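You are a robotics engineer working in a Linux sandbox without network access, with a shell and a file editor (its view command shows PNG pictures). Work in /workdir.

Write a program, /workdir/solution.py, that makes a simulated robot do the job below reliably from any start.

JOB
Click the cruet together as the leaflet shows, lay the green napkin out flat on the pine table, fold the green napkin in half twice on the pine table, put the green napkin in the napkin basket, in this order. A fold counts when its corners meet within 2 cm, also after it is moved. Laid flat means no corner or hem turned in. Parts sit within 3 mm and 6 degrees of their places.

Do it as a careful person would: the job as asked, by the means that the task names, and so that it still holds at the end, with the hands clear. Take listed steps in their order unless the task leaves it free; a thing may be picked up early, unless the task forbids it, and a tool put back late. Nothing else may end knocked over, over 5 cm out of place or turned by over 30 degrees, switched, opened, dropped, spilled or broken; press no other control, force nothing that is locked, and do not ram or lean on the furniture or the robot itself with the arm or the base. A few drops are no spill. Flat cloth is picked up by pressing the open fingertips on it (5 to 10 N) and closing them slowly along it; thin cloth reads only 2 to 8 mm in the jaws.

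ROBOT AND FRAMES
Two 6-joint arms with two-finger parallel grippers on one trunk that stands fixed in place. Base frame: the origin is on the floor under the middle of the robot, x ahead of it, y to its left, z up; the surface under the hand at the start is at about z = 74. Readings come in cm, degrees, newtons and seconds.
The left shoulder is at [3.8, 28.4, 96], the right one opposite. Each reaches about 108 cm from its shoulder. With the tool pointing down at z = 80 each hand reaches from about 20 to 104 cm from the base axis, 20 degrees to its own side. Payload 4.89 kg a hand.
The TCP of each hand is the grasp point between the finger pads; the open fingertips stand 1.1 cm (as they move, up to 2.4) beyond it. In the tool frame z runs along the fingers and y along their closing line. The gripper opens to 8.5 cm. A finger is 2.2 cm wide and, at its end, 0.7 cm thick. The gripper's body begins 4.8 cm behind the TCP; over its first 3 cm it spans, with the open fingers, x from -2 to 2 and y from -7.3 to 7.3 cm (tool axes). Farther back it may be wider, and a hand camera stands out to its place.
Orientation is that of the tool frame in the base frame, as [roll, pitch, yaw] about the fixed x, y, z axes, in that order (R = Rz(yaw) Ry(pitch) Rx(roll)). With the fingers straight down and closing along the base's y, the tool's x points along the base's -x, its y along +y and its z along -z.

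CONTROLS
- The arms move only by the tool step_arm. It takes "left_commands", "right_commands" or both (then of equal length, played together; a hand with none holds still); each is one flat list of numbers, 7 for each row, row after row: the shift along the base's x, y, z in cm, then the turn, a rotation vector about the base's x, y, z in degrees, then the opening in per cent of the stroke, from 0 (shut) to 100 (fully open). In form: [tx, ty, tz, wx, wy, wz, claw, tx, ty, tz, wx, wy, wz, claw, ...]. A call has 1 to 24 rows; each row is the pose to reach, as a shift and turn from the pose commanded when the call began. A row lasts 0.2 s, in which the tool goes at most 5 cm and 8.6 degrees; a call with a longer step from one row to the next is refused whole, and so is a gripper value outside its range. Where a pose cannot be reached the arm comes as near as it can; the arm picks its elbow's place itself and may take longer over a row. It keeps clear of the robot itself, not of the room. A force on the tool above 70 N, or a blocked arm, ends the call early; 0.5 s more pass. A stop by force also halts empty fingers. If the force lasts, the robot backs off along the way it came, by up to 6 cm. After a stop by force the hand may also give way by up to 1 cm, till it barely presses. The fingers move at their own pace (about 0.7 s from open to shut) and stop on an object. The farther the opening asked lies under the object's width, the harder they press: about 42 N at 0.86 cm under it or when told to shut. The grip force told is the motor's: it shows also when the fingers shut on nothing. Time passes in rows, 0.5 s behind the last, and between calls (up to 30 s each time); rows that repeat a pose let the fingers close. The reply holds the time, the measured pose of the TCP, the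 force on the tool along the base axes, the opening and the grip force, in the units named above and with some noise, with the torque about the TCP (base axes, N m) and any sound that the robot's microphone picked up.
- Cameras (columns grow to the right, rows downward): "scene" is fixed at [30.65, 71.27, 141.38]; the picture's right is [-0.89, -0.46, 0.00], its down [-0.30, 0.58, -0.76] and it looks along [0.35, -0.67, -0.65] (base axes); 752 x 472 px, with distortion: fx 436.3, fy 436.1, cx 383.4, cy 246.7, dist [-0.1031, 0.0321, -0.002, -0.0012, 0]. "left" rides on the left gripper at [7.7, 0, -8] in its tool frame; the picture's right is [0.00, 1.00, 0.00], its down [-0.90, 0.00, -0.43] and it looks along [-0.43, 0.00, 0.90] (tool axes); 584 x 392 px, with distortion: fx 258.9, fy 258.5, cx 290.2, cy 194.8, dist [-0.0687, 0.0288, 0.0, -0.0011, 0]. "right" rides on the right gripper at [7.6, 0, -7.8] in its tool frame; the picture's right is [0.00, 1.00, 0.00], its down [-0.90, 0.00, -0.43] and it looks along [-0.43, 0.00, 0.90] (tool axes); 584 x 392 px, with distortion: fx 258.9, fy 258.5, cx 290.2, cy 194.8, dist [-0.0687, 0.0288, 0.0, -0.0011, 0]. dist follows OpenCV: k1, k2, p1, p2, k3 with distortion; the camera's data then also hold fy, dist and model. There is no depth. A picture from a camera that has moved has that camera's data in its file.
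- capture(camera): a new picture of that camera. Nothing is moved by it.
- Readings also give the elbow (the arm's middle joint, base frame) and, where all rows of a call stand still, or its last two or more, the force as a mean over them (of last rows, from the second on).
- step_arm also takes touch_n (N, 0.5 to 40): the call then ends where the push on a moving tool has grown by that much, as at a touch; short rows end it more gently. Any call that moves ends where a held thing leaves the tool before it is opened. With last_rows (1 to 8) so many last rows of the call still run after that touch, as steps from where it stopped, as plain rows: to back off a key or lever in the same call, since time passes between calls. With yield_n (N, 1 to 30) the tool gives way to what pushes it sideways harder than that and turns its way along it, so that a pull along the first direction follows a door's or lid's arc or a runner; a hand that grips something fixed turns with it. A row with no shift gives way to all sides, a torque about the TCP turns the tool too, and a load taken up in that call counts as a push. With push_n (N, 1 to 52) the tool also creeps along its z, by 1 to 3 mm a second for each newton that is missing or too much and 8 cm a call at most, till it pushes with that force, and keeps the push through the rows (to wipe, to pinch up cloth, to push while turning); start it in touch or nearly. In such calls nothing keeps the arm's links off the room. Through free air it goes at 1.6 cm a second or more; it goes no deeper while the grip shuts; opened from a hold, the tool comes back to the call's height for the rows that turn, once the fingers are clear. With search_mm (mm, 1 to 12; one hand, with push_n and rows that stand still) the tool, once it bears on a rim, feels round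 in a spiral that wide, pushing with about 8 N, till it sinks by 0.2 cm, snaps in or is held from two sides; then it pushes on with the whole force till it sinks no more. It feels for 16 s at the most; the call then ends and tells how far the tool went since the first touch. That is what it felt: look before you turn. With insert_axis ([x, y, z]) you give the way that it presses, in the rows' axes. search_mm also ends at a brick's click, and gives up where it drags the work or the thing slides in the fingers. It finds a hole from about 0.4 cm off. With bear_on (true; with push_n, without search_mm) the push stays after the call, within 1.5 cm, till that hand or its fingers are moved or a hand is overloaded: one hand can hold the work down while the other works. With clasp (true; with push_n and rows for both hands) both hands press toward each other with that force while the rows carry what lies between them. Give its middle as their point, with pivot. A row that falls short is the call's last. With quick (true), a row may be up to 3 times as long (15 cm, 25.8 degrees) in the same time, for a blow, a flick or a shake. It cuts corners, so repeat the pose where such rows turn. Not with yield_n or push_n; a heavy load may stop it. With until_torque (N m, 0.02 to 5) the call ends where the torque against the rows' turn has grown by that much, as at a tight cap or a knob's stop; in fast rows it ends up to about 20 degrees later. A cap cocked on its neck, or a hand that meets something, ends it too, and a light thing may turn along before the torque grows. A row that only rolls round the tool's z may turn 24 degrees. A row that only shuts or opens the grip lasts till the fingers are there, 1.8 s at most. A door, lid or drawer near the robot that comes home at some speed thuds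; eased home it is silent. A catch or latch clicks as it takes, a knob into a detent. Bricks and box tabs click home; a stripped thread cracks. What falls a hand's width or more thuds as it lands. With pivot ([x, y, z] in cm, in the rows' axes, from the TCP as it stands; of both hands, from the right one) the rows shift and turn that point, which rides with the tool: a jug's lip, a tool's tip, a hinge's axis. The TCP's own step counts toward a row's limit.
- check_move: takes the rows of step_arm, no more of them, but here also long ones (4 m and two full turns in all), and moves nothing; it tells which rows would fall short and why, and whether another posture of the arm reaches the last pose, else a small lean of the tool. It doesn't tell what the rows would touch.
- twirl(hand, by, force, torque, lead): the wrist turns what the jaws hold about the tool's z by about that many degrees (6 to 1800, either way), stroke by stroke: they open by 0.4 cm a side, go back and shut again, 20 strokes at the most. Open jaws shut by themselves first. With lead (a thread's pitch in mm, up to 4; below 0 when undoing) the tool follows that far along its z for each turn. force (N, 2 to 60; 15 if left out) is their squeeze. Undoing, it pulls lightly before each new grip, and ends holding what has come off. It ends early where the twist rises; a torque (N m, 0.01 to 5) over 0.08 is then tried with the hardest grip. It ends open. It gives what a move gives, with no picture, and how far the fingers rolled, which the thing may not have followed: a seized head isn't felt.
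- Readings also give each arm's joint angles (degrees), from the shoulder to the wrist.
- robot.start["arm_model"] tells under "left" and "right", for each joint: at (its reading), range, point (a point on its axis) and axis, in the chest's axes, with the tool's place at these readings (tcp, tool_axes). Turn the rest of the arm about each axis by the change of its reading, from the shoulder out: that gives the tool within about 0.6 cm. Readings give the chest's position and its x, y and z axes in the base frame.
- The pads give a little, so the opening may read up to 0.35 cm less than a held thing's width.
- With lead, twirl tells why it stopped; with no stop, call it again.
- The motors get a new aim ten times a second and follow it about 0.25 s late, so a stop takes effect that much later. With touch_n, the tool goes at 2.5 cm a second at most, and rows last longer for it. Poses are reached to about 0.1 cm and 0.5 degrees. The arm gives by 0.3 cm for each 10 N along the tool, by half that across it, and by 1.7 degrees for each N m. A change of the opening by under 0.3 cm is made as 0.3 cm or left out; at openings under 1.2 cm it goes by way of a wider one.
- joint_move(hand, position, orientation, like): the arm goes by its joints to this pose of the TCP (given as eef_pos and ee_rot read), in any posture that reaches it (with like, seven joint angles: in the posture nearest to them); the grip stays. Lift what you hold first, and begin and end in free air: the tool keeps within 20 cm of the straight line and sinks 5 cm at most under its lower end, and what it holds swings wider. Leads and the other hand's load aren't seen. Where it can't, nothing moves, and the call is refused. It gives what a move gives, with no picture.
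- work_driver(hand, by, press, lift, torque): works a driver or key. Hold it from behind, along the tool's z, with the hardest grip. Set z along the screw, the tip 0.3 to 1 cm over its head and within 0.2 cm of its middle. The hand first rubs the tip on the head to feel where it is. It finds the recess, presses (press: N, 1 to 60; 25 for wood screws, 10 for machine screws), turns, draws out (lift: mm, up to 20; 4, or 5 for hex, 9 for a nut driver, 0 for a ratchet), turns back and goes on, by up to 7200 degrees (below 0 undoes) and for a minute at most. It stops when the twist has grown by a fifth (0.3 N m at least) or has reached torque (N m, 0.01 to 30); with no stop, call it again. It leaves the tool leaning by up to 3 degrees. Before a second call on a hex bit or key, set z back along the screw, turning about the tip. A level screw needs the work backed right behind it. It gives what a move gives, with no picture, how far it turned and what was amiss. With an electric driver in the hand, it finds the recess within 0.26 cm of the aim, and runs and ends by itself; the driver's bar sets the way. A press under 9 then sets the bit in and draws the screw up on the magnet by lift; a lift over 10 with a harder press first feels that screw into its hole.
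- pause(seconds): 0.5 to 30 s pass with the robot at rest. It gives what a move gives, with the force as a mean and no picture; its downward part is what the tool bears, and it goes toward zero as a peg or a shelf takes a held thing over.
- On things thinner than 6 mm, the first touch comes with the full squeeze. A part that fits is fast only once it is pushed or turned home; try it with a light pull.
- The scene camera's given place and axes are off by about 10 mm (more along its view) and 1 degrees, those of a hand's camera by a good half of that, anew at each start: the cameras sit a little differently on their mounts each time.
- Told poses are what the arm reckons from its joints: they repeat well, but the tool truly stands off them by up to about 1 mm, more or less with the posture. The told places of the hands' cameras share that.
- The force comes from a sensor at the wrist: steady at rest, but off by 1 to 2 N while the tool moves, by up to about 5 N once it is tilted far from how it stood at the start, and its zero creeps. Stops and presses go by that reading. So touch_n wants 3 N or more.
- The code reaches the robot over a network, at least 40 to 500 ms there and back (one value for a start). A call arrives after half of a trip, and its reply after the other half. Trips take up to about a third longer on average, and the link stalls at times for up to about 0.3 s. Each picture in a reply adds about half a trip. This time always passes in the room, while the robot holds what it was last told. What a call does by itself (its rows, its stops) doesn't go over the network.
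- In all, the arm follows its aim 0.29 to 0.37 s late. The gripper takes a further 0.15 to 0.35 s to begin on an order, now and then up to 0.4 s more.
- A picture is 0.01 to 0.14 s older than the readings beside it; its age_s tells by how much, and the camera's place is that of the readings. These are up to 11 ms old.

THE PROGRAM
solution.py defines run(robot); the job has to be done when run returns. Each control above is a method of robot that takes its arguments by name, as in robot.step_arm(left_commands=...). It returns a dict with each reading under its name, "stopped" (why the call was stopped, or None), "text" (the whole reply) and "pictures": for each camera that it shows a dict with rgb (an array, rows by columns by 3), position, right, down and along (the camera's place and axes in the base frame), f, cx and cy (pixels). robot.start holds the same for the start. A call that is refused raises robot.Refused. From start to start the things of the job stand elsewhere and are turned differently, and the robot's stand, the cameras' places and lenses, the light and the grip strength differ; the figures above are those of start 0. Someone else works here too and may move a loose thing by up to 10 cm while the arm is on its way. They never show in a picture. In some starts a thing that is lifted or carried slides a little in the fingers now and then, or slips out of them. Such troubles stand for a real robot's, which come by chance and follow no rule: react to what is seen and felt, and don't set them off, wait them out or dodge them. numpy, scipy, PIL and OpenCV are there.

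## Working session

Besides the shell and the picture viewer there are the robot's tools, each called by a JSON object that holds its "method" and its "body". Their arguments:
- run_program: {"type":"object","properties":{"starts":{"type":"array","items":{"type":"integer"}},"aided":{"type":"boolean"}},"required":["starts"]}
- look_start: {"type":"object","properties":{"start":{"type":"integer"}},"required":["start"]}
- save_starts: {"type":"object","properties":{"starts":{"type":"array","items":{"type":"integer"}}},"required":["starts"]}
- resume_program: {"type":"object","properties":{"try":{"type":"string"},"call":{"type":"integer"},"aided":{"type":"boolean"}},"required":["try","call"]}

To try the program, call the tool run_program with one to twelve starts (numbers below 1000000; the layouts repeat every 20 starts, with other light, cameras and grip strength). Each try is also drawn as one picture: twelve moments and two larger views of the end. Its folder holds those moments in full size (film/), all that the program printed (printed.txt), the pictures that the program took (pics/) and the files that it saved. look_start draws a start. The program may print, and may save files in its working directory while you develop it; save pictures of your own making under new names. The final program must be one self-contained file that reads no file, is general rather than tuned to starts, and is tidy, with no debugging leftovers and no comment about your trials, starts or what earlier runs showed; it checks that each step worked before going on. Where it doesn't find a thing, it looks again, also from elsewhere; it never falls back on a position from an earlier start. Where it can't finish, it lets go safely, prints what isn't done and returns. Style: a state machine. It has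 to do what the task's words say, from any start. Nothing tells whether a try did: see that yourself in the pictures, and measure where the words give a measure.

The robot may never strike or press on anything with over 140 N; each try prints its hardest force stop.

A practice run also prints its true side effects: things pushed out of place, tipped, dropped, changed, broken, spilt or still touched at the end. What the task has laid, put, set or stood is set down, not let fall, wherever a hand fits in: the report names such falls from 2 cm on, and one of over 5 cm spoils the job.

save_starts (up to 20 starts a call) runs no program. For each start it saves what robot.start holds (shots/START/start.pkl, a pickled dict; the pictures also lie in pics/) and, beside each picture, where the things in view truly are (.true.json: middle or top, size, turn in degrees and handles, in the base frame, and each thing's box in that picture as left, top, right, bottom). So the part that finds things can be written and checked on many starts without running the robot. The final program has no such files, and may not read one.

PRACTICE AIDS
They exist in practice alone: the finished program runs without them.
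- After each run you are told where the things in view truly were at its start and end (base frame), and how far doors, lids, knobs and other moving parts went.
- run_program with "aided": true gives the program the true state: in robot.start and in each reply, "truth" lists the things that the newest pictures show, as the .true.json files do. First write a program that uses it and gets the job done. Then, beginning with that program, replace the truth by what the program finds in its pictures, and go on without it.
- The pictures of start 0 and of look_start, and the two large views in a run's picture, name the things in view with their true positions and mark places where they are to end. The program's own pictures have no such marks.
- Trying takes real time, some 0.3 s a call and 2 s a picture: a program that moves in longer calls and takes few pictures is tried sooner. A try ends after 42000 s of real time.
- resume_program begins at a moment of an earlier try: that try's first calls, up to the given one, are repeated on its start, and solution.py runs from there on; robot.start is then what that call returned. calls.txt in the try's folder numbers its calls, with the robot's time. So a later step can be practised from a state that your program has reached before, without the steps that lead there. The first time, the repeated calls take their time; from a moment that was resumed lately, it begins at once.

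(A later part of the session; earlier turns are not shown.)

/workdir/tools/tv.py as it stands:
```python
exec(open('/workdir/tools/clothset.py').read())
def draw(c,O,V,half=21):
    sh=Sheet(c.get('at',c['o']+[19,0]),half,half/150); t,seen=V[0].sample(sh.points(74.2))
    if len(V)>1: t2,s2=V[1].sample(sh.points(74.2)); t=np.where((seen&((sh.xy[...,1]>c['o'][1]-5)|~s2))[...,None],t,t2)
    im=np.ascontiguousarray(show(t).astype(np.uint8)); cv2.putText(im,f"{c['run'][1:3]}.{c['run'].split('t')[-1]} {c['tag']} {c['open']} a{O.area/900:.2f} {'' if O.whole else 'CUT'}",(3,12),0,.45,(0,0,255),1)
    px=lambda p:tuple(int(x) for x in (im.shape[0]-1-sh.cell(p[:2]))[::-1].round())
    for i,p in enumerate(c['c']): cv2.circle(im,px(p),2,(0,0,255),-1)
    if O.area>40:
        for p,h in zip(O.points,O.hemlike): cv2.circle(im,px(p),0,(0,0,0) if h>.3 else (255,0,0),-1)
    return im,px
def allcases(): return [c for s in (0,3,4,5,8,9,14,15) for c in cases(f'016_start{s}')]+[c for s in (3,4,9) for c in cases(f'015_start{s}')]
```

```bash
cd /workdir; cat src/60_cloth.py; cat src/90_main.py
```

```text
# ---------------------------------------------------------------- hands on cloth

# still: the way from the point to the finger that stays where it is while the other one closes, or zero.
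# tilt: a lean along the closing line, for fingertips that stand on different heights.
Pinch = namedtuple('Pinch', 'point yaw span still tilt', defaults=(4.5, np.zeros(2), np.zeros(2)))


def tips_offset(rot, opening):
    """From the TCP to the middle of the fingertips, at the height of their lowest edge."""
    return tip(opening) * rot[:, 2] - 1.1 * abs(rot[2, 0]) * UP


def reaching(hand, point, yaw, lean=(0.0, 0.0), opening=None, level=False):
    """The pose with the fingertips at a point, leaning away from the shoulder as far as the arm needs.
    With level, it leans for that only so that both fingertips stay equally high."""
    outward = unit(point[:2] - [6.0, 42.0 * SIDE[hand]])
    if level:
        outward = heading(yaw) * np.sign(heading(yaw) @ outward)
    for extra in range(0, 41, 2):
        rot = down(yaw, lean=lean + extra * outward)
        pose = Pose(point - tips_offset(rot, opening or 0.0), rot, opening)
        if reach_margin(hand, pose.pos, rot) > 1.5:
            break
    return pose


def lean_apart(hand, line):
    """Hands that are close together lean apart, and to their own sides where one stands behind the other."""
    behind = np.clip((abs(unit(line)[0]) - 0.8) / 0.15, 0, 1) * np.clip((27 - norm(line)) / 4, 0, 1)
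    return -SIDE[hand] * (np.array([0, 12 * behind]) + 2.5 * max(14 - norm(line), 0) * unit(line))


def pinch_poses(pinches, height):
    line = sum(SIDE[h] * p.point for h, p in pinches.items()) * (len(pinches) == 2)
    leans = {h: heading(p.yaw) * (heading(p.yaw) @ lean_apart(h, line)) + p.tilt for h, p in pinches.items()}
    return {h: reaching(h, at(p.point, height), p.yaw, leans[h], p.span, level=True) for h, p in pinches.items()}


class Hands:
    """Pinches cloth with one hand or both, and carries it by the line between them."""

    def __init__(self, rig):
        self.rig = rig
        self.pinches = {}

    def holding(self):
        return [h for h in HANDS if 0.025 < self.rig.width(h) < 1.6 and self.rig.grip(h) > 10]

    def tips(self, hand):
        pos, rot, opening = self.rig.aim[hand]
        return pos + tips_offset(rot, opening)

    def come_over(self, pinches, floor):
        """Bring the fingertips over their points, the hands closing in from both sides."""
        rig, middle = self.rig, np.mean([p.point for p in pinches.values()], 0)
        rig.park(*(h for h in HANDS if h not in pinches))
        apart = {h: p._replace(point=p.point + 7 * unit(p.point - middle)) for h, p in pinches.items()}
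        high = {h: within_reach(h, pose) for h, pose in pinch_poses(apart, floor + 12).items()}
        return (rig.travel(high, above=floor + 14, hold=0)
                or rig.move({h: [pose] for h, pose in pinch_poses(pinches, floor + 5).items()}, speed=14, hold=1))

    def take(self, pinches, force=7, floor=TABLE):
        """Press the open fingertips on the cloth and close them along it. Returns whether all hands hold it."""
        rig, self.pinches = self.rig, pinches
        todo = [] if self.come_over(pinches, floor) else list(pinches)
        for _ in range(3):
            if not todo:
                break
            poses = pinch_poses(self.pinches, floor + 0.8)
            rig.move({h: [poses[h]] for h in todo}, speed=2.5, touch_n=8)
            if max(self.tips(h)[2] for h in todo) > floor + 2.6:
                break
            rig.move({h: [Pose()] for h in todo}, hold=2, push_n=force)
            rig.move({h: [Pose(rig.aim[h].pos + at(p.still * (p.span - 0.55) / 2, 0), None, 0.55)]
                      for h, p in self.pinches.items() if h in todo}, jaw_speed=3.0, push_n=force)
            rig.move({h: [Pose(opening=0.0)] for h in todo})
            self.regrip([h for h in todo if rig.width(h) > 0.1 and rig.grip(h) < 15], 0.2)
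            rig.move({h: [Pose(rig.pos(h) + 0.8 * UP)] for h in todo}, speed=5, hold=2)
            log('PINCH', {h: rig.width(h) for h in todo}, [rig.grip(h) for h in todo])  # DEV
            todo = [h for h in todo if h not in self.holding()]
            if not todo:
                self.find_line()
                return True
            self.pinches = {h: p._replace(span=min(p.span + 0.5 * (h in todo), 8.0)) for h, p in self.pinches.items()}
            rig.move({h: [pose] for h, pose in pinch_poses(self.pinches, floor + 3).items() if h in todo}, speed=6, hold=2)
        self.let_go(list(pinches))
        return False

    def regrip(self, hands, rise):
        """Take the gathered ridge anew, so much higher. Only a touch on something thin comes with the full squeeze."""
        rig = self.rig
        if hands:
            log('REGRIP', {h: (rig.width(h), rig.grip(h)) for h in hands})  # DEV
            rig.move({h: [Pose(opening=1.6), Pose(rig.pos(h) + rise * UP)] for h in hands}, speed=4, hold=1)
            for opening in (0.55, 0.0):
                rig.move({h: [Pose(opening=opening)] for h in hands})

    def find_line(self):
        self.hands = self.holding()
        ends = np.array([self.tips(h) for h in self.hands])
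        line = (ends[0] - ends[-1])[:2]
        self.centre, self.height, self.half = ends.mean(0)[:2], ends[0, 2] - TABLE, norm(line) / 2
        self.angle = wrap(bearing(line) - 90) + 90 if self.half else yaw_of(self.rig.aim[self.hands[0]].rot)
        self.turns = {h: wrap(yaw_of(self.rig.aim[h].rot) - self.angle + 90) - 90 for h in self.hands}

    def lead(self, stations, lean=(0.0, 0.0), **options):
        """Move the held line through stations: its middle, its height over the table and its bearing.
        Returns whether it got there with the cloth still in all hands."""
        paths = {h: [] for h in self.hands}
        for centre, height, angle in stations:
            count = 1 + int(abs(angle - self.angle) / 15)
            for share in np.arange(1, count + 1) / count:
                middle, level, turn = (old + share * (np.asarray(new) - old) for old, new in
                                       ((self.centre, centre), (self.height, height), (self.angle, angle)))
                arm = self.half * heading(turn)
                for h in self.hands:
                    paths[h].append(reaching(h, at(middle + SIDE[h] * arm, TABLE + level), turn + self.turns[h],
                                             lean + lean_apart(h, 2 * arm)))
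            self.centre, self.height, self.angle = np.asarray(centre, float), height, angle
        reason = self.rig.move(paths, **options)
        return self.holding() == self.hands and (not reason or 'touch_n' in options)

    def stretch(self, length):
        """Turn the fingers to close along the held line, and draw it just taut."""
        rig, here = self.rig, [(self.centre, self.height, self.angle)]
        self.turns = dict.fromkeys(HANDS, -90.0)
        if not self.lead(here, hold=2):
            return False
        self.half = max(length / 2, self.half)
        held = self.lead(here, speed=1.5, touch_n=2.5)
        pull = (rig.force('right') - rig.force('left'))[:2] @ heading(self.angle) / 2
        self.half = norm(self.tips('left') - self.tips('right')) / 2 - 0.1 - 0.05 * max(pull, 0)
        log('STRETCH', 2 * self.half, pull)  # DEV
        return held

    def unpinch(self):
        """Set the fingertips down, open them outward along the line and sweep what was pinched up flat."""
        rig = self.rig
        outward = {h: at(SIDE[h] * heading(self.angle), 0) for h in HANDS}
        rig.move({h: [reaching(h, at(self.tips(h), TABLE + 0.45), yaw_of(rig.aim[h].rot), level=True)] for h in HANDS}, speed=6)
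        push = dict(push_n=6) if VAR['rel'] < 2 else {}
        if push:
            rig.move({h: [Pose()] for h in HANDS}, hold=2, **push)
        spans = {h: self.pinches[h].span + 1.0 for h in HANDS}
        rig.move({h: [Pose(rig.aim[h].pos + outward[h] * span / 2 - 0.3 * UP * (not push), None, span)] for h, span in spans.items()},
                 jaw_speed=3.0, hold=1, **push)
        if VAR['rel']:
            rig.move({h: [reaching(h, at(self.tips(h) + length * outward[h], TABLE + 0.5), yaw_of(rig.aim[h].rot), opening=span, level=True)
                          for length in (0, 0, 0.1, span + 0.5)] for h, span in spans.items()}, speed=5)
        self.rise(HANDS)

    def let_go(self, hands, opening=2.0, onward=(0.0, 0.0)):
        self.rig.move({h: [Pose(opening=max(opening, self.rig.aim[h].opening))] for h in hands}, hold=2)
        self.rise(hands, onward)

    def rise(self, hands, onward=(0.0, 0.0)):
        rig = self.rig
        rig.move({h: [Pose(rig.pos(h) + at(onward, 1.0)), within_reach(h, rig.aim[h]._replace(pos=rig.pos(h) + at(onward, 8)))]
                  for h in hands}, speed=10)


# ---------------------------------------------------------------- the job

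class Job:
    """The state machine: each state does one step, checks it and returns the next state."""

    def __init__(self, robot):
        self.rig = Rig(robot)
        self.done = 0
        self.tries = Counter()

    def attempt(self, what, limit):
        self.tries[what] += 1
        if self.tries[what] > limit:
            raise Trouble(f'{what} failed {limit} times')

    def survey(self):
        self.attempt('finding the things', 4)
        rig, turn = self.rig, self.tries['finding the things'] - 1
        ahead, spread = ((60, 26), (68, 20), (54, 36), (72, 34))[turn]
        rig.travel({h: within_reach(h, camera_pose([ahead, spread * SIDE[h] - 12, TABLE], 46, 0, 25.5 - 5 * turn))
                    ._replace(opening=WIDE) for h in HANDS})
        self.views = {}
        for hand in HANDS:
            rig.wood[hand] = np.zeros(3)
            view = rig.look(hand)
            rig.wood[hand] = wood_tone(view)
            view.tone -= np.float32(rig.wood[hand])
            self.views[hand] = [view]
        sheet = Sheet((65, -10), 60, 0.4)
        patch = sheet.xy[green_patch([views[0] for views in self.views.values()], sheet)]
        if len(patch) * sheet.step ** 2 < 40:
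            return self.survey
        self.patch = patch
        return self.calibrate

    def calibrate(self):
        rig, target = self.rig, at(self.patch.mean(0), TABLE + 1)
        for hand, other in (HANDS, HANDS[::-1]):
            if rig.mount[hand].any():
                self.views[hand][0].remount(rig.mount[hand])
                continue
            rig.park(other)
            for yaw, pitch, distance, aside in ((0, 25, 30, 16), (60, 25, 28, -10), (60, -5, 28, 0),
                                                (0, 25, 28, -16), (-60, 25, 28, 10), (-60, -5, 28, 0)):
                self.views[hand].append(rig.view(hand, target + aside * down(yaw)[:, 1], distance, yaw, pitch))
            mount = find_mount(self.views[hand])
            if mount is None:
                return self.survey
            rig.mount[hand] = mount
        __import__('pickle').dump((rig.mount, rig.wood), open('cal.pkl', 'wb'))  # DEV
        return self.find_things

    def find_things(self):
        views = [views[0] for views in self.views.values()]
        self.edge = find_table_edge(views)
        if self.edge is None:
            return self.survey
        middle = (self.edge + 25, -10)
        self.basket, tray = (find_box(views, box, self.edge, middle, 55) for box in (BASKET, TRAY))
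        stand = find_disc(views, self.edge, middle, 55)
        if self.basket is None or tray is None or stand is None:
            return self.survey
        self.rig.park('left')
        self.cruet = Cruet(self.rig, self.edge, tray, stand)
        self.cruet.see_parts()
        return self.make_room

    def make_room(self):
        """The stand is set up beside the tray, so that the napkin can be spread without touching it."""
        if self.cruet.stand_is_aside():
            if SKIP: return self.begin_napkin  # DEV
            return self.fetch_part
        self.attempt('moving the stand', 6)
        self.cruet.carry_stand(self.patch)
        return self.make_room

    def fetch_part(self):
        cruet = self.cruet
        self.part = part = PARTS[len(cruet.seated)]
        self.attempt(f'seating the {part.name}', 6)
        if part not in cruet.places:
            cruet.see_parts(wide=self.tries[f'seating the {part.name}'] > 2)
        if part in cruet.places and cruet.pick(part):
            return self.seat_part
        cruet.places.pop(part, None)
        return self.fetch_part

    def seat_part(self):
        cruet, part = self.cruet, self.part
        if not cruet.bring(part):
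            cruet.let_go(part)
            return self.fetch_part
        self.snapped, place = cruet.seat(part)
        if part.snaps and not self.snapped:
            self.snapped = cruet.press(part, place)
        return self.check_part

    def check_part(self):
        cruet, part = self.cruet, self.part
        if not cruet.sits(part):
            return self.fetch_part
        if part.snaps and not self.snapped:
            self.attempt(f'pressing the {part.name} home', 2)
            self.snapped = cruet.press(part, cruet.sockets[part.socket])
            return self.check_part
        cruet.seated.append(part)
        if len(cruet.seated) < len(PARTS):
            return self.fetch_part
        return self.begin_napkin

    def begin_napkin(self):
        self.done = 1
        self.napkin = Napkin(self.rig, self.edge, self.basket, self.cruet.tray)
        self.areas, self.smoothed = [], 0
        self.napkin.see()
        return self.check_flat

    def check_flat(self):
        self.done, napkin = 1, self.napkin
        flaws = napkin.outline.flaws() if napkin.in_lane() else None
        if flaws is not None and SKIP and (len(self.areas) >= 5 or self.rig.reply['time'] > SKIP - 170): flaws = []  # DEV
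        if flaws is None or (flaws and self.smoothed):
            return self.lay_out
        if not flaws:
            self.done = 2
            return self.fold_once
        self.smoothed += 1
        napkin.smooth(flaws)
        napkin.see()
        return self.check_flat

    def lay_out(self):
        self.attempt('laying the napkin flat', 20)
        napkin = self.napkin
        self.areas.append(napkin.outline.area / SIZE ** 2)
        stuck = len(self.areas) > 3 and max(self.areas[-3:]) < min(0.65, max(self.areas[:-3]) + 0.03)
        grips = napkin.hem_grips() if napkin.in_lane() and not stuck else None
        if grips is None:
            return self.shake_out
        napkin.lay_out(*grips)
        self.smoothed = 0
        napkin.see()
        return self.check_flat

    def shake_out(self):
        self.attempt('shaking the napkin out', 8)
        self.done, self.areas = 1, []
        self.napkin.shake_out()
        self.napkin.see()
        return self.check_flat

    def fold_once(self):
        self.attempt('folding the napkin', 6)
        self.napkin.fold_once()
        if not self.napkin.see().is_folded(SIZE, SIZE / 2):
            return self.check_flat
        self.done = 3
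        return self.fold_again

    def fold_again(self):
        self.attempt('folding the napkin again', 8)
        self.napkin.fold_again()
        outline = self.napkin.see(z=TABLE + 0.5)
        if outline.is_folded(SIZE / 2, SIZE / 2) or (SKIP and outline.area < 330):
            self.done = 4
            return self.stow
        return self.fold_again if outline.is_folded(SIZE, SIZE / 2) else self.shake_out

    def stow(self):
        self.attempt('putting the napkin in the basket', 6)
        napkin = self.napkin
        napkin.stow()
        outline = napkin.see(napkin.basket.centre + [4, -4], TABLE + 1.0)
        if SKIP: outline.is_folded(SIZE / 2, SIZE / 2); return None  # DEV
        if not outline.is_folded(SIZE / 2, SIZE / 2):
            return self.shake_out
        if napkin.basket.gap(outline.points).max() > 0:
            return self.stow if napkin.in_lane() else self.shake_out
        self.done = 5
        return None


STEPS = ('click the cruet together', 'lay the napkin flat', 'fold it once', 'fold it again', 'put it in the basket')


SKIP = 0  # DEV
def run(robot):
    job = Job(robot)
    state = job.survey
    try:
        while state:
            log('STATE', state.__name__)  # DEV
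            if SKIP and job.rig.reply['time'] > SKIP: break  # DEV
            state = state()
    except (Trouble, robot.Refused) as trouble:
        print('Stopped:', trouble)
    job.rig.park(*HANDS)
    left = STEPS[job.done:]
    print('Not done: ' + '; '.join(left) if left else 'All done.')
```

```bash
cd /workdir; cat src/10_rig.py; cat src/00_head.py; cat src/x18.py src/xl.py
```

```text
# ---------------------------------------------------------------- arms

Pose = namedtuple('Pose', 'pos rot opening', defaults=(None, None, None))


def down(yaw=0.0, pitch=0.0, lean=(0.0, 0.0)):
    """Fingers down. At yaw 0 they close along y with the camera toward the robot. A positive
    pitch swings them toward the camera's side; lean swings them toward the base's x and y."""
    turn = Rotation.from_rotvec([lean[1], -lean[0], 0], degrees=True)
    return (turn * Rotation.from_euler('yz', [pitch, yaw], degrees=True)).as_matrix() @ np.diag([-1.0, 1, -1])


def yaw_of(rot):
    return wrap(bearing(rot[:2, 1]) - 90)


def yaw_closing(direction, near=0.0):
    """The yaw nearest to `near` at which the fingers close along the direction."""
    return near + wrap(bearing(direction) - 90 - near, 180)


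def tip(opening):
    """How far the fingertips stand beyond the TCP; they swing on an arc as they close."""
    return float(np.sqrt(5.715 ** 2 - (opening / 2 - 0.6) ** 2) - 3.3)


def reach_margin(hand, pos, rot):
    """How much the arm has to spare before it is stretched out."""
    wrist = pos - 24.2 * rot[:, 2] - [6.0, 42.0 * SIDE[hand], 96.0]
    radial = np.sqrt(max(wrist[0] ** 2 + wrist[1] ** 2 - 12.7 ** 2, 1.0))
    outward = heading(bearing(wrist) + SIDE[hand] * np.degrees(np.arctan2(12.7, radial)))
    link = unit([-rot[2, 2], rot[:2, 2] @ outward])
    return 81.6 - norm(np.array([radial, wrist[2]]) - 10.0 * link)


def within_reach(hand, pose):
    """The pose, drawn toward the shoulder as far as the arm needs."""
    pos = np.array(pose.pos, float)
    while reach_margin(hand, pos, pose.rot) < 1.5:
        pos += unit([6.0, 42.0 * SIDE[hand], 96.0] - pos) * [1, 1, 0]
    return pose._replace(pos=pos)


def clearance(pos, yaw, opening, posts):
    """The least gap between a hand that points down and upright posts, given as (place, radius, top)."""
    half = opening / 2
    blocks = ((-1.1, 1.1, half + 0.8, -tip(opening)), (-1.4, 1.4, half + 2.2, 0.3),
              (-2.0, 2.0, max(half + 3.2, 6.3), 3.8), (-4.5, 4.5, 4.5, 6.5), (2.0, 10.5, 3.5, 5.0))
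    if not posts:
        return np.inf
    places, radius, top = (np.array(column, float) for column in zip(*posts))
    x, y = ((places - pos[:2]) @ down(yaw)[:2, :2]).T
    return min(np.maximum(np.hypot(np.clip(x, back, front) - x, np.maximum(np.abs(y) - side, 0)) - radius,
                          pos[2] + low - top).min() for back, front, side, low in blocks)


def hand_gap(left, right):
    """The least gap between the two hands at these poses; each hand is taken as a cluster of balls."""
    clusters = []
    for pos, rot, opening in (left, right):
        half = opening / 2
        jaw = np.array([(0, half + 0.4, 1.0, 1.2), (0, half + 1.2, -1.5, 1.5),
                        (0, max(4.4, half + 1.2), -4.5, 2.0), (0, max(4.4, half + 1.2), -7.5, 2.0)])
        body = [(0, 0, -9, 4.2), (0, 0, -14, 4.4), (0, 0, -19, 4.5), (0, 0, -24, 5.5), (8.3, 0, -9.3, 2.8), (5, 0, -11, 2)]
        balls = np.vstack([jaw, jaw * [1, -1, 1, 1], body])
        clusters.append((pos + balls[:, :3] @ rot.T, balls[:, 3]))
    (a, radii_a), (b, radii_b) = clusters
    return float((np.linalg.norm(a[:, None] - b, axis=-1) - radii_a[:, None] - radii_b).min())


class Rig:
    """Both arms, moved along absolute poses."""

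    ROW = 0.2
    TRAVEL = TABLE + 18
    GIVE = 0.02

    def __init__(self, robot):
        self.robot = robot
        self.reply = robot.start
        if 'left_eef_pos' not in self.reply: self.reply = robot.pause(seconds=0.5)  # DEV
        self.aim = {h: Pose(*self.measured(h), 0.0 if self.grip(h) > 5 else self.width(h)) for h in HANDS}
        self.unsure = set()
        self.heard = ''
        self.mount = {h: np.zeros(6) for h in HANDS}
        self.wood = {h: np.zeros(3) for h in HANDS}
        self.note(robot.start)  # DEV

    def note(self, o):  # DEV
        t = o.get('truth') or []  # DEV
        TRUTH.update({x['name']: x for x in (t['things'] if isinstance(t, dict) else t)})  # DEV

    def measured(self, hand):
        rot = Rotation.from_euler('xyz', self.reply[hand + '_ee_rot'], degrees=True).as_matrix()
        return np.array(self.reply[hand + '_eef_pos']), rot

    def pos(self, hand):
        return self.measured(hand)[0]

    def force(self, hand):
        return np.array(self.reply[hand + '_ft_force'])

    def width(self, hand):
        return self.reply[hand + '_gripper_width']

    def grip(self, hand):
        return self.reply[hand + '_grasp_force']

    def move(self, paths, speed=20.0, hold=0, jaw_speed=None, **options):
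        """Lead the hands together through their lists of poses; a field left out stays as it is.
        Returns None, or why the move ended early."""
        rows = self._rows(paths, speed, jaw_speed)
        rows = rows or [{h: self.aim[h] for h in paths}]
        rows += [rows[-1]] * hold
        self.heard = ''
        gaps = [hand_gap(*(row.get(h, self.aim[h]) for h in HANDS)) for row in [self.aim] + rows]
        if min(gaps) < min(0, gaps[0] - 0.1):
            log('TOO CLOSE', min(gaps), [p.pos for p in rows[-1].values()])  # DEV
            return 'the hands would meet'
        for first in range(0, len(rows), 24):
            reason = self._play(rows[first:first + 24], options)
            if reason:
                return reason
        return None

    def go(self, hand, pos=None, rot=None, opening=None, **options):
        return self.move({hand: [Pose(pos, rot, opening)]}, **options)

    def shift(self, hands, step, opening=None, **options):
        hands = [hands] if isinstance(hands, str) else hands
        return self.move({h: [Pose(self.aim[h].pos + step, None, opening)] for h in hands}, **options)

    def go_exactly(self, hand, pos, rot=None, opening=None, speed=15.0):
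        """Move through free air and take out what error is left."""
        reason = self.go(hand, pos, rot, opening, speed=speed, hold=2)
        if not reason and norm(self.pos(hand) - pos) > 0.025:
            self.aim[hand] = self.aim[hand]._replace(pos=self.pos(hand))
            reason = self.go(hand, pos, hold=1)
        return reason

    def travel(self, goals, above=TRAVEL, **options):
        """Bring hands to their poses by way of a safe height, turning the wrist through its middle."""
        paths = {}
        for hand, goal in goals.items():
            now = self.aim[hand]
            rot = now.rot if goal.rot is None else goal.rot
            far = norm((goal.pos - now.pos)[:2]) > 2 or Rotation.from_matrix(rot @ now.rot.T).magnitude() > 0.1
            first, last = (at(pos, max(pos[2], above * far)) for pos in (now.pos, goal.pos))
            half = Rotation.from_matrix([now.rot, rot]).mean().as_matrix()
            if abs(yaw_of(rot) - yaw_of(now.rot)) > 150:
                half = down((yaw_of(rot) + yaw_of(now.rot)) / 2)
            way = Pose(first, now.rot), Pose((first + last) / 2, half, goal.opening), Pose(last, rot)
            paths[hand] = [within_reach(hand, pose) if far else pose for pose in way] + [Pose(goal.pos)]
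        return self.move(paths, speed=24.0, **{'hold': 1, **options})

    def park(self, *hands):
        goals = {h: Pose(np.array([48.0, 52.0 * SIDE[h], 106.0]), down(), WIDE) for h in hands}
        goals = {h: goal for h, goal in goals.items() if norm(goal.pos - self.aim[h].pos) > 1}
        if goals:
            self.travel(goals, hold=0)

    def view(self, hand, target, distance, yaw=0.0, pitch=25.5):
        """A picture of the target with the hand open and empty."""
        pose = within_reach(hand, camera_pose(target, distance, yaw, pitch))
        self.travel({hand: pose._replace(opening=WIDE)})
        return self.look(hand)

    def look(self, camera):
        reply = self.robot.capture(camera=camera)
        self.note(reply)  # DEV
        log('   pic', self.robot._n, camera)  # DEV
        return View(reply['pictures'][camera], self.mount[camera], self.wood[camera], self.width(camera),
                    holding=self.grip(camera) > 3)

    def _rows(self, paths, speed, jaw_speed):
        rows, last = [], {h: self.aim[h] for h in paths}
        for poses in zip(*paths.values()):
            goal = {h: Pose(*(old if new is None else new for old, new in zip(last[h], pose)))
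                    for h, pose in zip(paths, poses)}
            step = {h: np.asarray(goal[h].pos, float) - last[h].pos for h in paths}
            turn = {h: Rotation.from_matrix(goal[h].rot @ last[h].rot.T).as_rotvec(degrees=True) for h in paths}
            jaws = {h: goal[h].opening - last[h].opening for h in paths}
            count = max(max(norm(step[h]) / (speed * self.ROW), norm(turn[h]) / 8.0,
                            abs(jaws[h]) / (jaw_speed * self.ROW) if jaw_speed else 0.0) for h in paths)
            count = int(np.ceil(max(count, max(abs(change) for change in jaws.values()) > 0) - 1e-6))
            for share in np.arange(1, count + 1) / count:
                rows.append({h: Pose(last[h].pos + share * step[h],
                                     Rotation.from_rotvec(share * turn[h], degrees=True).as_matrix() @ last[h].rot,
                                     last[h].opening + jaws[h] * (share if jaw_speed else 1.0)) for h in paths})
            last = goal
        return rows

    def _play(self, rows, options):
        commands = {}
        for hand in rows[0]:
            flat, base = [], self.aim[hand]
            for pos, rot, opening in (row[hand] for row in rows):
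                turn = Rotation.from_matrix(rot @ base.rot.T).as_rotvec(degrees=True)
                flat += [*(pos - base.pos), *turn, np.clip(100 * opening / WIDE, 0, 100)]
            commands[hand + '_commands'] = [float(x) for x in flat]
        self.reply = self.robot.step_arm(**commands, **options)
        reason = self.reply['stopped']
        self.heard += ' '.join(line for line in self.reply['text'].split('\n') if line.startswith('heard'))
        for hand, goal in rows[-1].items():
            pos, rot = self.measured(hand)
            force = self.force(hand)
            loaded = norm(force) > 3
            yielded = pos - self.GIVE * force * loaded
            turned = np.degrees(Rotation.from_matrix(rot @ goal.rot.T).magnitude()) > 3
            short = norm(yielded - goal.pos) > 1.2 or turned
            if self.reply['stopped'] or short or 'push_n' in options:
                goal = Pose(yielded, rot if turned else goal.rot, goal.opening)
                self.unsure.add(hand)
                if short and not reason and 'push_n' not in options:
                    reason = 'fell short'
            elif hand in self.unsure and not loaded:
                goal = goal._replace(pos=pos)
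                self.unsure.discard(hand)
            self.aim[hand] = goal
        o = self.reply; extra = [l[:160] for l in o['text'].split('\n') if not l.startswith(('left', 'right', 'chest', 'time', 'stopped', 'stops so'))]  # DEV
        log(f"#{self.robot._n} t={o['time']}", *[f"{h[0]} {o[h+'_eef_pos']} F{o[h+'_ft_force']} w{o[h+'_gripper_width']} g{o[h+'_grasp_force']}" for h in rows[0]], ' '.join(options), (reason or '')[:75], extra or '')  # DEV
        return reason


"""Click the cruet together, lay the napkin flat, fold it twice and put it in the basket.

Lengths are in cm, angles in degrees and forces in N, all in the robot's base frame.
"""
from collections import Counter, namedtuple
from itertools import combinations, permutations, product

import cv2
import numpy as np
from scipy import ndimage
from scipy.optimize import least_squares
from scipy.spatial import cKDTree
from scipy.spatial.transform import Rotation

LOG = open('log.txt', 'w')  # DEV
def log(*a): print(*[np.round(x, 2).tolist() if isinstance(x, (np.ndarray, float)) else x for x in a], file=LOG, flush=True)  # DEV
TRUTH = {}  # DEV

TABLE = 74.0
HANDS = ('left', 'right')
SIDE = {'left': 1, 'right': -1}
WIDE = 8.5
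UP = np.array([0.0, 0.0, 1.0])


class Trouble(Exception):
    """A step cannot be finished."""


def unit(v):
    v = np.asarray(v, float)
    return v / max(np.linalg.norm(v), 1e-9)


def norm(v):
    return float(np.linalg.norm(v))


def heading(degrees):
    return np.array([np.cos(np.radians(degrees)), np.sin(np.radians(degrees))])


def bearing(v):
    return float(np.degrees(np.arctan2(v[1], v[0])))


def across(v):
    """The plane vector v, turned a quarter to the left."""
    return np.array([-v[1], v[0]])


def at(xy, z):
    return np.array([xy[0], xy[1], z], float)


def wrap(degrees, period=360):
    return (degrees + period / 2) % period - period / 2


SKIP=520
KS=[0,3,4,5,7,8,9,14,15,16,18,19]
F2=[(7,8,1.5,1.1,0,0),(7,8,0,2,25,3),(6,8,1,1.1,0,0),(5,8,0,1.1,0,0),(7.5,8,1.8,1.1,0,3),(5,8,0,1.3,25,0),(-4.5,7,0,1.1,0,0),(6,8,0,2,0,4),(7,8,1.5,1.3,25,0),(4.6,7,0,1.1,0,0),(6.5,8,1.3,1.1,0,0),(5.5,9,0,1.5,0,3)]
def variant(L):
    k=KS.index(L)
    return dict(k=k,n=-1,on1=(0,2)[k%2],f2=F2[k],stow=((1,5,8,1.8,0),(1,5,0,1.8,1.5),(1,4,8,1.8,1.5),(1.2,6,7,2.5,1.5))[(k+k//4)%4])
_hem=Napkin.hem_grips
def hem_grips(self):
    VAR['n']+=1; k,n=VAR['k'],VAR['n']
    VAR.update(geo=(3.2,4.5) if n<1 else ((3.2,4.5),(2.7,4.0),(4.4,4.5))[(k//3+n)%3],rel=k%3,drag='AB'[(k+n//2)%2])
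    return _hem(self)
Napkin.hem_grips=hem_grips
LAY={(87.5, -20.5, -4): 0, (87.5, -35.5, 134): 1, (82.5, -30.5, -163): 2, (77.5, -20.5, 118): 3, (72.5, -30.5, 33): 4, (77.5, -20.5, 92): 5, (82.5, -25.5, -32): 6, (72.5, -30.5, 107): 7, (92.5, -35.5, -114): 8, (77.5, -35.5, -48): 9, (72.5, -35.5, 63): 10, (72.5, -30.5, -113): 11, (82.5, -25.5, 72): 12, (82.5, -25.5, 90): 13, (77.5, -20.5, -20): 14, (77.5, -25.5, -65): 15, (92.5, -30.5, 60): 16, (82.5, -20.5, -87): 17, (82.5, -15.5, 7): 18, (92.5, -25.5, 46): 19}
def layout(): return LAY[(*TRUTH['pine table']['top'][:2],round(_yaw0))]
_begin=Job.begin_napkin; _cal=Job.calibrate
def calibrate(self):
    global _yaw0; _yaw0=TRUTH['cruet stand']['yaw']; return _cal(self)
def begin_napkin(self):
    VAR.update(variant(layout())); log('VAR',VAR); return _begin(self)
Job.begin_napkin=begin_napkin; Job.calibrate=calibrate
_run=run
def run(robot):
    try: _run(robot)
    except Exception as e:
        import traceback; log(traceback.format_exc()); print('ERR',repr(e)[:200])
```

```bash
cd /workdir; cat src/50_cloth_vision.py; ls runs | tail -30; cat tools/ev2.py tools/ev3.py tools/seq.py tools/pin.py
```

```text
# ---------------------------------------------------------------- seeing the napkin

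SIZE = 30.0


def greenness(tone):
    return tone[..., 1] - 0.15 - np.maximum(tone[..., 0], tone[..., 2] - 0.48)


def disc(radius):
    return cv2.getStructuringElement(cv2.MORPH_ELLIPSE, (2 * int(round(radius)) + 1,) * 2)


def morph(mask, operation, radius):
    return cv2.morphologyEx(mask.astype(np.uint8), operation, disc(radius)) > 0


def largest(mask):
    labels, count = ndimage.label(mask)
    return labels == 1 + np.argmax(np.bincount(labels.ravel())[1:]) if count else mask > 0


def green_patch(views, sheet):
    """The cells that the napkin roughly covers."""
    green = blur(greenness(mean_tone(views, sheet.points(TABLE + 0.5))), 0.8) > 0.08
    return largest(morph(green, cv2.MORPH_CLOSE, 1.5 / sheet.step))


def local_mean(image, weights, sigma, spare=1e-9):
    small = lambda layer: cv2.resize(np.float32(layer), None, fx=0.25, fy=0.25, interpolation=cv2.INTER_AREA)
    mean = blur(small(image * weights), sigma / 4) / (blur(small(weights), sigma / 4) + spare)
    return cv2.resize(mean, image.shape[::-1])


class Outline:
    """The napkin's outline on a level, as points at even steps, anticlockwise."""

    STEP = 0.25

    def __init__(self, views, centre, z=TABLE + 0.2):
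        self.sheet = sheet = Sheet(centre, 30, 0.125)
        cells = 1 / sheet.step
        samples = [view.sample(sheet.points(z)) for view in views]
        green = sum(seen & (blur(greenness(tone), 1.2) > 0.08) for tone, seen in samples)
        near = morph(largest(morph(green > 0, cv2.MORPH_CLOSE, 1.5 * cells)), cv2.MORPH_DILATE, 1.3 * cells)
        near = ndimage.binary_fill_holes(near)
        core = morph(near, cv2.MORPH_ERODE, 2.3 * cells)
        cloth, known, weave = near.copy(), ~near, 0j * near
        for tone, seen in samples:
            if not (seen & core).any():
                continue
            cool = blur(tone[..., 1:].mean(-1) - tone[..., 0], 1.0)
            cool -= local_mean(cool, seen & ~near & (np.abs(cool) < 0.16) & (tone[..., 1] > -1.2), 4 * cells, 0.01)
            cloth &= ~seen | (cool > 0.38 * local_mean(cool, seen & core, 2 * cells))
            known |= seen
            bend = blur(tone[..., 0], 0.5 * cells)
            for _ in range(2):
                bend = np.gradient(bend, axis=0) + 1j * np.gradient(bend, axis=1)
            weave += morph(seen, cv2.MORPH_ERODE, cells) * bend ** 2 / (np.abs(bend) + 1e-6)
        cloth = morph(morph(cloth & known, cv2.MORPH_OPEN, 0.15 * cells), cv2.MORPH_CLOSE, 0.9 * cells)
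        self.mask = ndimage.binary_fill_holes(largest(cloth))
        self.area = self.mask.sum() * sheet.step ** 2
        self.whole = self.area > 40 and not (morph(self.mask, cv2.MORPH_DILATE, 2) & ~known).any()
        if self.area > 40:
            self._trace(weave * morph(self.mask, cv2.MORPH_ERODE, 0.8 * cells))

    def _trace(self, weave):
        sheet = self.sheet
        self.depth = ndimage.distance_transform_edt(self.mask) * sheet.step
        rim = cv2.findContours(self.mask.astype(np.uint8), cv2.RETR_EXTERNAL, cv2.CHAIN_APPROX_NONE)[0][0]
        rim = ndimage.gaussian_filter1d(sheet.place(rim[:, 0, ::-1]) @ [1, 1j], 1.5, mode='wrap')
        way = np.r_[0, np.cumsum(np.abs(np.roll(rim, -1) - rim))]
        rim = np.interp(np.arange(0, way[-1], self.STEP), way, np.r_[rim, rim[0]])
        self.points = np.column_stack([rim.real, rim.imag])

        def ahead(length):
            return np.roll(rim, -int(length / self.STEP))

        self.turn = np.angle((ahead(2.5) - ahead(0.5)) / (ahead(-0.5) - ahead(-2.5)), deg=True)
        tangent = np.exp(1j * np.angle(ahead(1.25) - ahead(-1.25)))
        inside = rim + 1.5j * tangent
        parts = [sheet.read(blur(part, 1.1 / sheet.step), np.column_stack([inside.real, inside.imag]))
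                 for part in (weave.real, weave.imag, np.abs(weave))]
        self.hemlike = np.clip(((parts[0] + 1j * parts[1]) / tangent ** 4).real / (0.7 * parts[2] + 1e-6), -1, 1)

    def fit(self, length, width):
        """The corners of a rectangle of that size laid on the outline, anticlockwise from a long side."""
        rim = self.points @ [1, 1j]
        chords = np.roll(rim, -16) - rim
        axis = np.exp(0.25j * np.angle((chords ** 4).sum()))
        if np.ptp((rim / axis).real) < np.ptp((rim / axis).imag):
            axis *= 1j
        local, along = rim / axis, chords / axis
        sides = [np.median((local / out).real[(along / out).imag > 0.7 * np.abs(along)]) for out in (1, 1j, -1, -1j)]
        middle = (sides[0] - sides[2] + 1j * (sides[1] - sides[3])) / 2
        self.extent = np.array([sides[0] + sides[2], sides[1] + sides[3]])
        corners = axis * (middle + np.array([-1 - 1j, 1 - 1j, 1 + 1j, -1 + 1j]).view(float).reshape(4, 2) @ [length / 2, 0.5j * width])
        return np.column_stack([corners.real, corners.imag])

    def corners(self, length, width):
        """The points that stand out farthest toward that rectangle's corners, and the outline's angles there."""
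        ideal = self.fit(length, width)
        outward = [unit(ideal[k] - ideal[k - 1]) + unit(ideal[k] - ideal[k - 3]) for k in range(4)]
        points = self.points[np.argmax(self.points @ np.transpose(outward), axis=0)]
        return points, np.array([360 * self.mask[np.linalg.norm(self.sheet.xy - point, axis=-1) < 2.2].mean()
                                 for point in points])

    def nearest(self, point):
        return self.points[np.argmin(np.linalg.norm(self.points - point, axis=1))]

    def cornerness(self):
        """At the outline's sharp bends, how much they look like the napkin's own corners; elsewhere 0."""
        legs = ndimage.uniform_filter1d(self.hemlike, 10, mode='wrap')
        woven = np.minimum(np.roll(legs, 10), np.roll(legs, -10)).clip(0, 1)
        turn = ndimage.gaussian_filter1d(self.turn, 2, mode='wrap')
        peaks = turn == ndimage.maximum_filter1d(turn, 17, mode='wrap')
        return peaks * ((turn - 35) / 40).clip(0, 1) * (0.3 + 0.7 * woven)

    def grip_at(self, index, sense):
        """Where to pinch next to a point of the outline, and the way from there along the hem."""
        start, first, last = (self.points[(index + sense * steps) % len(self.points)] for steps in (0, 4, 24))
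        way = unit(last - first)
        inward = sense * across(way)
        for along, inside in sorted(product(VAR['geo'][0] + np.array((0, 0.6, 1.2, 1.8)), (1.2, 1.7, 2.2, 2.8)), key=sum):
            point = start + along * way + ((first - start) @ inward + inside) * inward
            if self.sheet.read(self.depth, np.array([point - VAR['geo'][1] / 2 * way, point + VAR['geo'][1] / 2 * way])).min() > 0.6:
                break
        return point, way

    def flaws(self):
        """For a napkin that is nearly flat, its corners that are blunt or drawn in; otherwise None."""
        points, angles = self.corners(SIZE, SIZE)
        sides = np.linalg.norm(points - np.roll(points, 1, axis=0), axis=1)
        ideal = self.fit(*self.extent.clip(SIZE - 1.2, SIZE))
        off = np.linalg.norm(points - ideal, axis=1)
        log('FLAT?', round(self.area / 900, 3), self.extent, 'sides', sides, 'off', off, 'ang', angles.round())  # DEV
        if self.area < 0.89 * SIZE ** 2 or self.extent.min() < SIZE - 2.2 or sides.min() < SIZE - 5:
            return None
        short = np.minimum(sides, np.roll(sides, -1)) < SIZE - 2.1
        return list(np.flatnonzero((angles > 124) | (short & (off > 0.9))))

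    def is_folded(self, length, width):
        """Whether it fills a rectangle of about that size and stands out nowhere."""
        ideal = self.fit(length, width)
        along = unit(ideal[1] - ideal[0])
        bounds = np.ptp(self.points @ np.array([along, across(along)]).T, axis=0)
        filled = self.area / bounds.prod()
        log('FOLDED?', self.extent, bounds, filled)  # DEV
        return filled > 0.8 and (bounds < [length + 1.6, width + 1.6]).all() and (bounds > [length - 4, width - 4]).all()
021_start49
021_start54
021_start55
021_start56
021_start58
021_start59
022_start40
022_start43
022_start44
022_start45
022_start47
022_start48
022_start49
022_start54
022_start55
022_start56
022_start58
022_start59
023_start40
023_start43
023_start44
023_start45
023_start47
023_start48
023_start49
023_start54
023_start55
023_start56
023_start58
023_start59
import sys,glob,re
# one line per state: open share etc.
for d in sorted(glob.glob(f'/workdir/runs/{sys.argv[1]}_start*'),key=lambda d:int(d.split('start')[1])):
    out=[]; on=False
    for l in open(d+'/log.txt'):
        if 'begin_napkin' in l: on=True
        if not on: continue
        if l.startswith('STATE') and l.split()[1] not in('check_flat','begin_napkin'): out.append('|'+l.split()[1].replace('lay_out','L').replace('fold_','f'))
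        elif l.startswith('PINCH'): out.append('p'+'/'.join(re.findall(r': ([\d.-]+)',l)))
        elif l.startswith('STRETCH'): out.append('s%d'%float(l.split()[1]))
        elif l.startswith('TRAIL'): out.append(l.strip())
        elif l.startswith('NAP seen'):
            op=float(l.split('open')[1].split()[0]); dd=eval(l.split(' d ')[1].split(' lane')[0].replace('np.float64',''))
            out.append(f'={op}'+(f'({dd[1]})' if dd[1]<5 and dd[2]>20 else f'[{dd[-1]}]' if dd[-1]<9 else ''))
        elif 'Error' in l or 'CLOSE' in l or 'fell short' in l or 'blocked' in l: out.append('!'+l.strip()[:4]+l.strip()[-45:])
        elif l.startswith('#'): t=l.split()[1]
    print(d.split('start')[1],t,' '.join(out))
import sys,glob,ast,numpy as np,collections
rows=[]
for d in sorted(glob.glob(f'/workdir/runs/{sys.argv[1]}_start*'),key=lambda d:int(d.split('start')[1])):
    cur=None; prev=None; out=[]
    for l in open(d+'/log.txt'):
        if l.startswith('LAY'): p=l.split(); cur=dict(n=p[1],d=p[2],geo=p[3][1:-1],rel=p[-1],before=prev)
        elif l.startswith('STRETCH') and cur: cur['s']=float(l.split()[1])
        elif l.startswith('NAP'):
            c=np.array(ast.literal_eval(l[l.index('[['):l.index(']]')+2])); op=float(l.split('open')[1].split()[0]); tag=l.split()[1]
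            if tag=='held' and cur: cur['held']=op; cur['hx']=np.sort(c[:,0])
            if tag=='seen':
                if cur: x=np.sort(c[:,0]); out.append(f"{cur['d']}{cur['geo']}r{cur['rel']} s{cur.get('s',0):.0f} {cur.get('held','-')}>{op} x{x[0]:.0f},{x[1]:.0f},{x[2]:.0f},{x[3]:.0f}")
                cur=None; prev=op
    print(d.split('start')[1],' | '.join(out))
# seq.py run_start cols first count: top views of each look with truth corners and grips
exec(open('/workdir/tools/tv.py').read())
def cases2(run):
    m,w=pickle.load(open(f'/workdir/runs/{run}/cal.pkl','rb')); out=[]; pics=[]
    fs={h:sorted(glob.glob(f'/workdir/runs/{run}/pics/*_{h}.png'))[1:] for h in HANDS}; k={h:0 for h in HANDS}
    for l in open(f'/workdir/runs/{run}/log.txt'):
        if l.startswith('   pic'):
            h=l.split()[2]
            if h in HANDS and k[h]<len(fs[h]): pics.append((h,fs[h][k[h]])); k[h]+=1
        elif l.startswith('NAP seen') and pics:
            c=np.array(ast.literal_eval(l[l.index('[['):l.index(']]')+2])); op=float(l.split('open')[1].split()[0]); o=np.array(ast.literal_eval(l.split('lane')[1].strip()))
            out.append(dict(run=run,tag='',views=[(f,m[h],w[h]) for h,f in pics],c=c+[*o,74],open=op,o=o,grips=[])); pics=[]
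        elif l.startswith('GRIPS') and out: out[-1]['grips']=ast.literal_eval(l[l.index('[['):].strip())
        elif l.startswith('#'): pics=[]
    return out
def tile(c,half=21):
    V=vs(c); sh=Sheet(c['o']+[19,0],half,half/150); t,seen=V[0].sample(sh.points(74.2))
    if len(V)>1: t2,s2=V[1].sample(sh.points(74.2)); t=np.where((seen&((sh.xy[...,1]>c['o'][1]-5)|~s2))[...,None],t,t2)
    im=np.ascontiguousarray(show(t).astype(np.uint8)); cv2.putText(im,f"{c['run'].split('t')[-1]} {os.path.basename(c['views'][0][0])[:3]} {c['open']}",(3,12),0,.45,(0,0,255),1)
    px=lambda p:tuple(int(x) for x in (im.shape[0]-1-sh.cell(np.asarray(p)[:2]))[::-1].round())
    for i,p in enumerate(c['c']): cv2.circle(im,px(p),2,(0,0,255),-1); cv2.putText(im,str(i+1),px(p),0,.4,(0,0,255),1)
    for g in c['grips']:
        p=c['o']+g[:2]; d=heading(g[2]+90)*2.25; cv2.line(im,px(p-d),px(p+d),(255,0,0),2)
    return im
if __name__=='__main__':
    ims=[]
    for a in sys.argv[2:]:
        p=a.split(':'); C=cases2(p[0]); ims+=[tile(c) for c in (C[int(p[1]):int(p[2])] if len(p)>1 else C)]
    sheet(ims,int(sys.argv[1]))
# every pinch: height & force before closing, after stage 1, after stage 2
import sys,glob,re,collections,numpy as np
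R=[]
for run in sys.argv[1:]:
  for d in sorted(glob.glob(f'/workdir/runs/{run}_start*')):
    H=[]; geo=None
    for l in open(d+'/log.txt'):
        if l.startswith('#'): H.append({m[0]:(eval(m[1]),eval(m[2]),float(m[3]),float(m[4])) for m in re.findall(r'([lr]) (\[.*?\]) F(\[.*?\]) w([\d.-]+) g([\d.-]+)',l)})
        elif l.startswith('LAY'): geo=l.split()[3][1:-1]; first=True
        elif l.startswith('GRIPS'): sc=l.split()[2:4]; first=True; geo='3.2'
        elif l.startswith('PINCH') and geo:
            for h in H[-1]:
                if all(h in x for x in H[-5:]): a,b,c,e,f=(x[h] for x in H[-5:]); R.append((run,geo,first,h,b[2],b[0][2],b[1][2],c[2],c[1][2],e[2],f[2],f[3],sc))
            first=False
cl=lambda r:'miss' if r[10]<.025 else 'ok' if r[11]>10 else 'jam'
T=collections.defaultdict(collections.Counter)
for r in R: T[r[0],r[1],r[2]][cl(r)]+=1
for k in sorted(T): print(k,dict(T[k]))
for c in('ok','miss','jam'):
  for run in sys.argv[1:]:
    A=np.array([r[4:12] for r in R if cl(r)==c and r[0]==run]); print(c,run,len(A),'span z F | w1 F1 | w2 w3 g',np.median(A,0).round(2))
```

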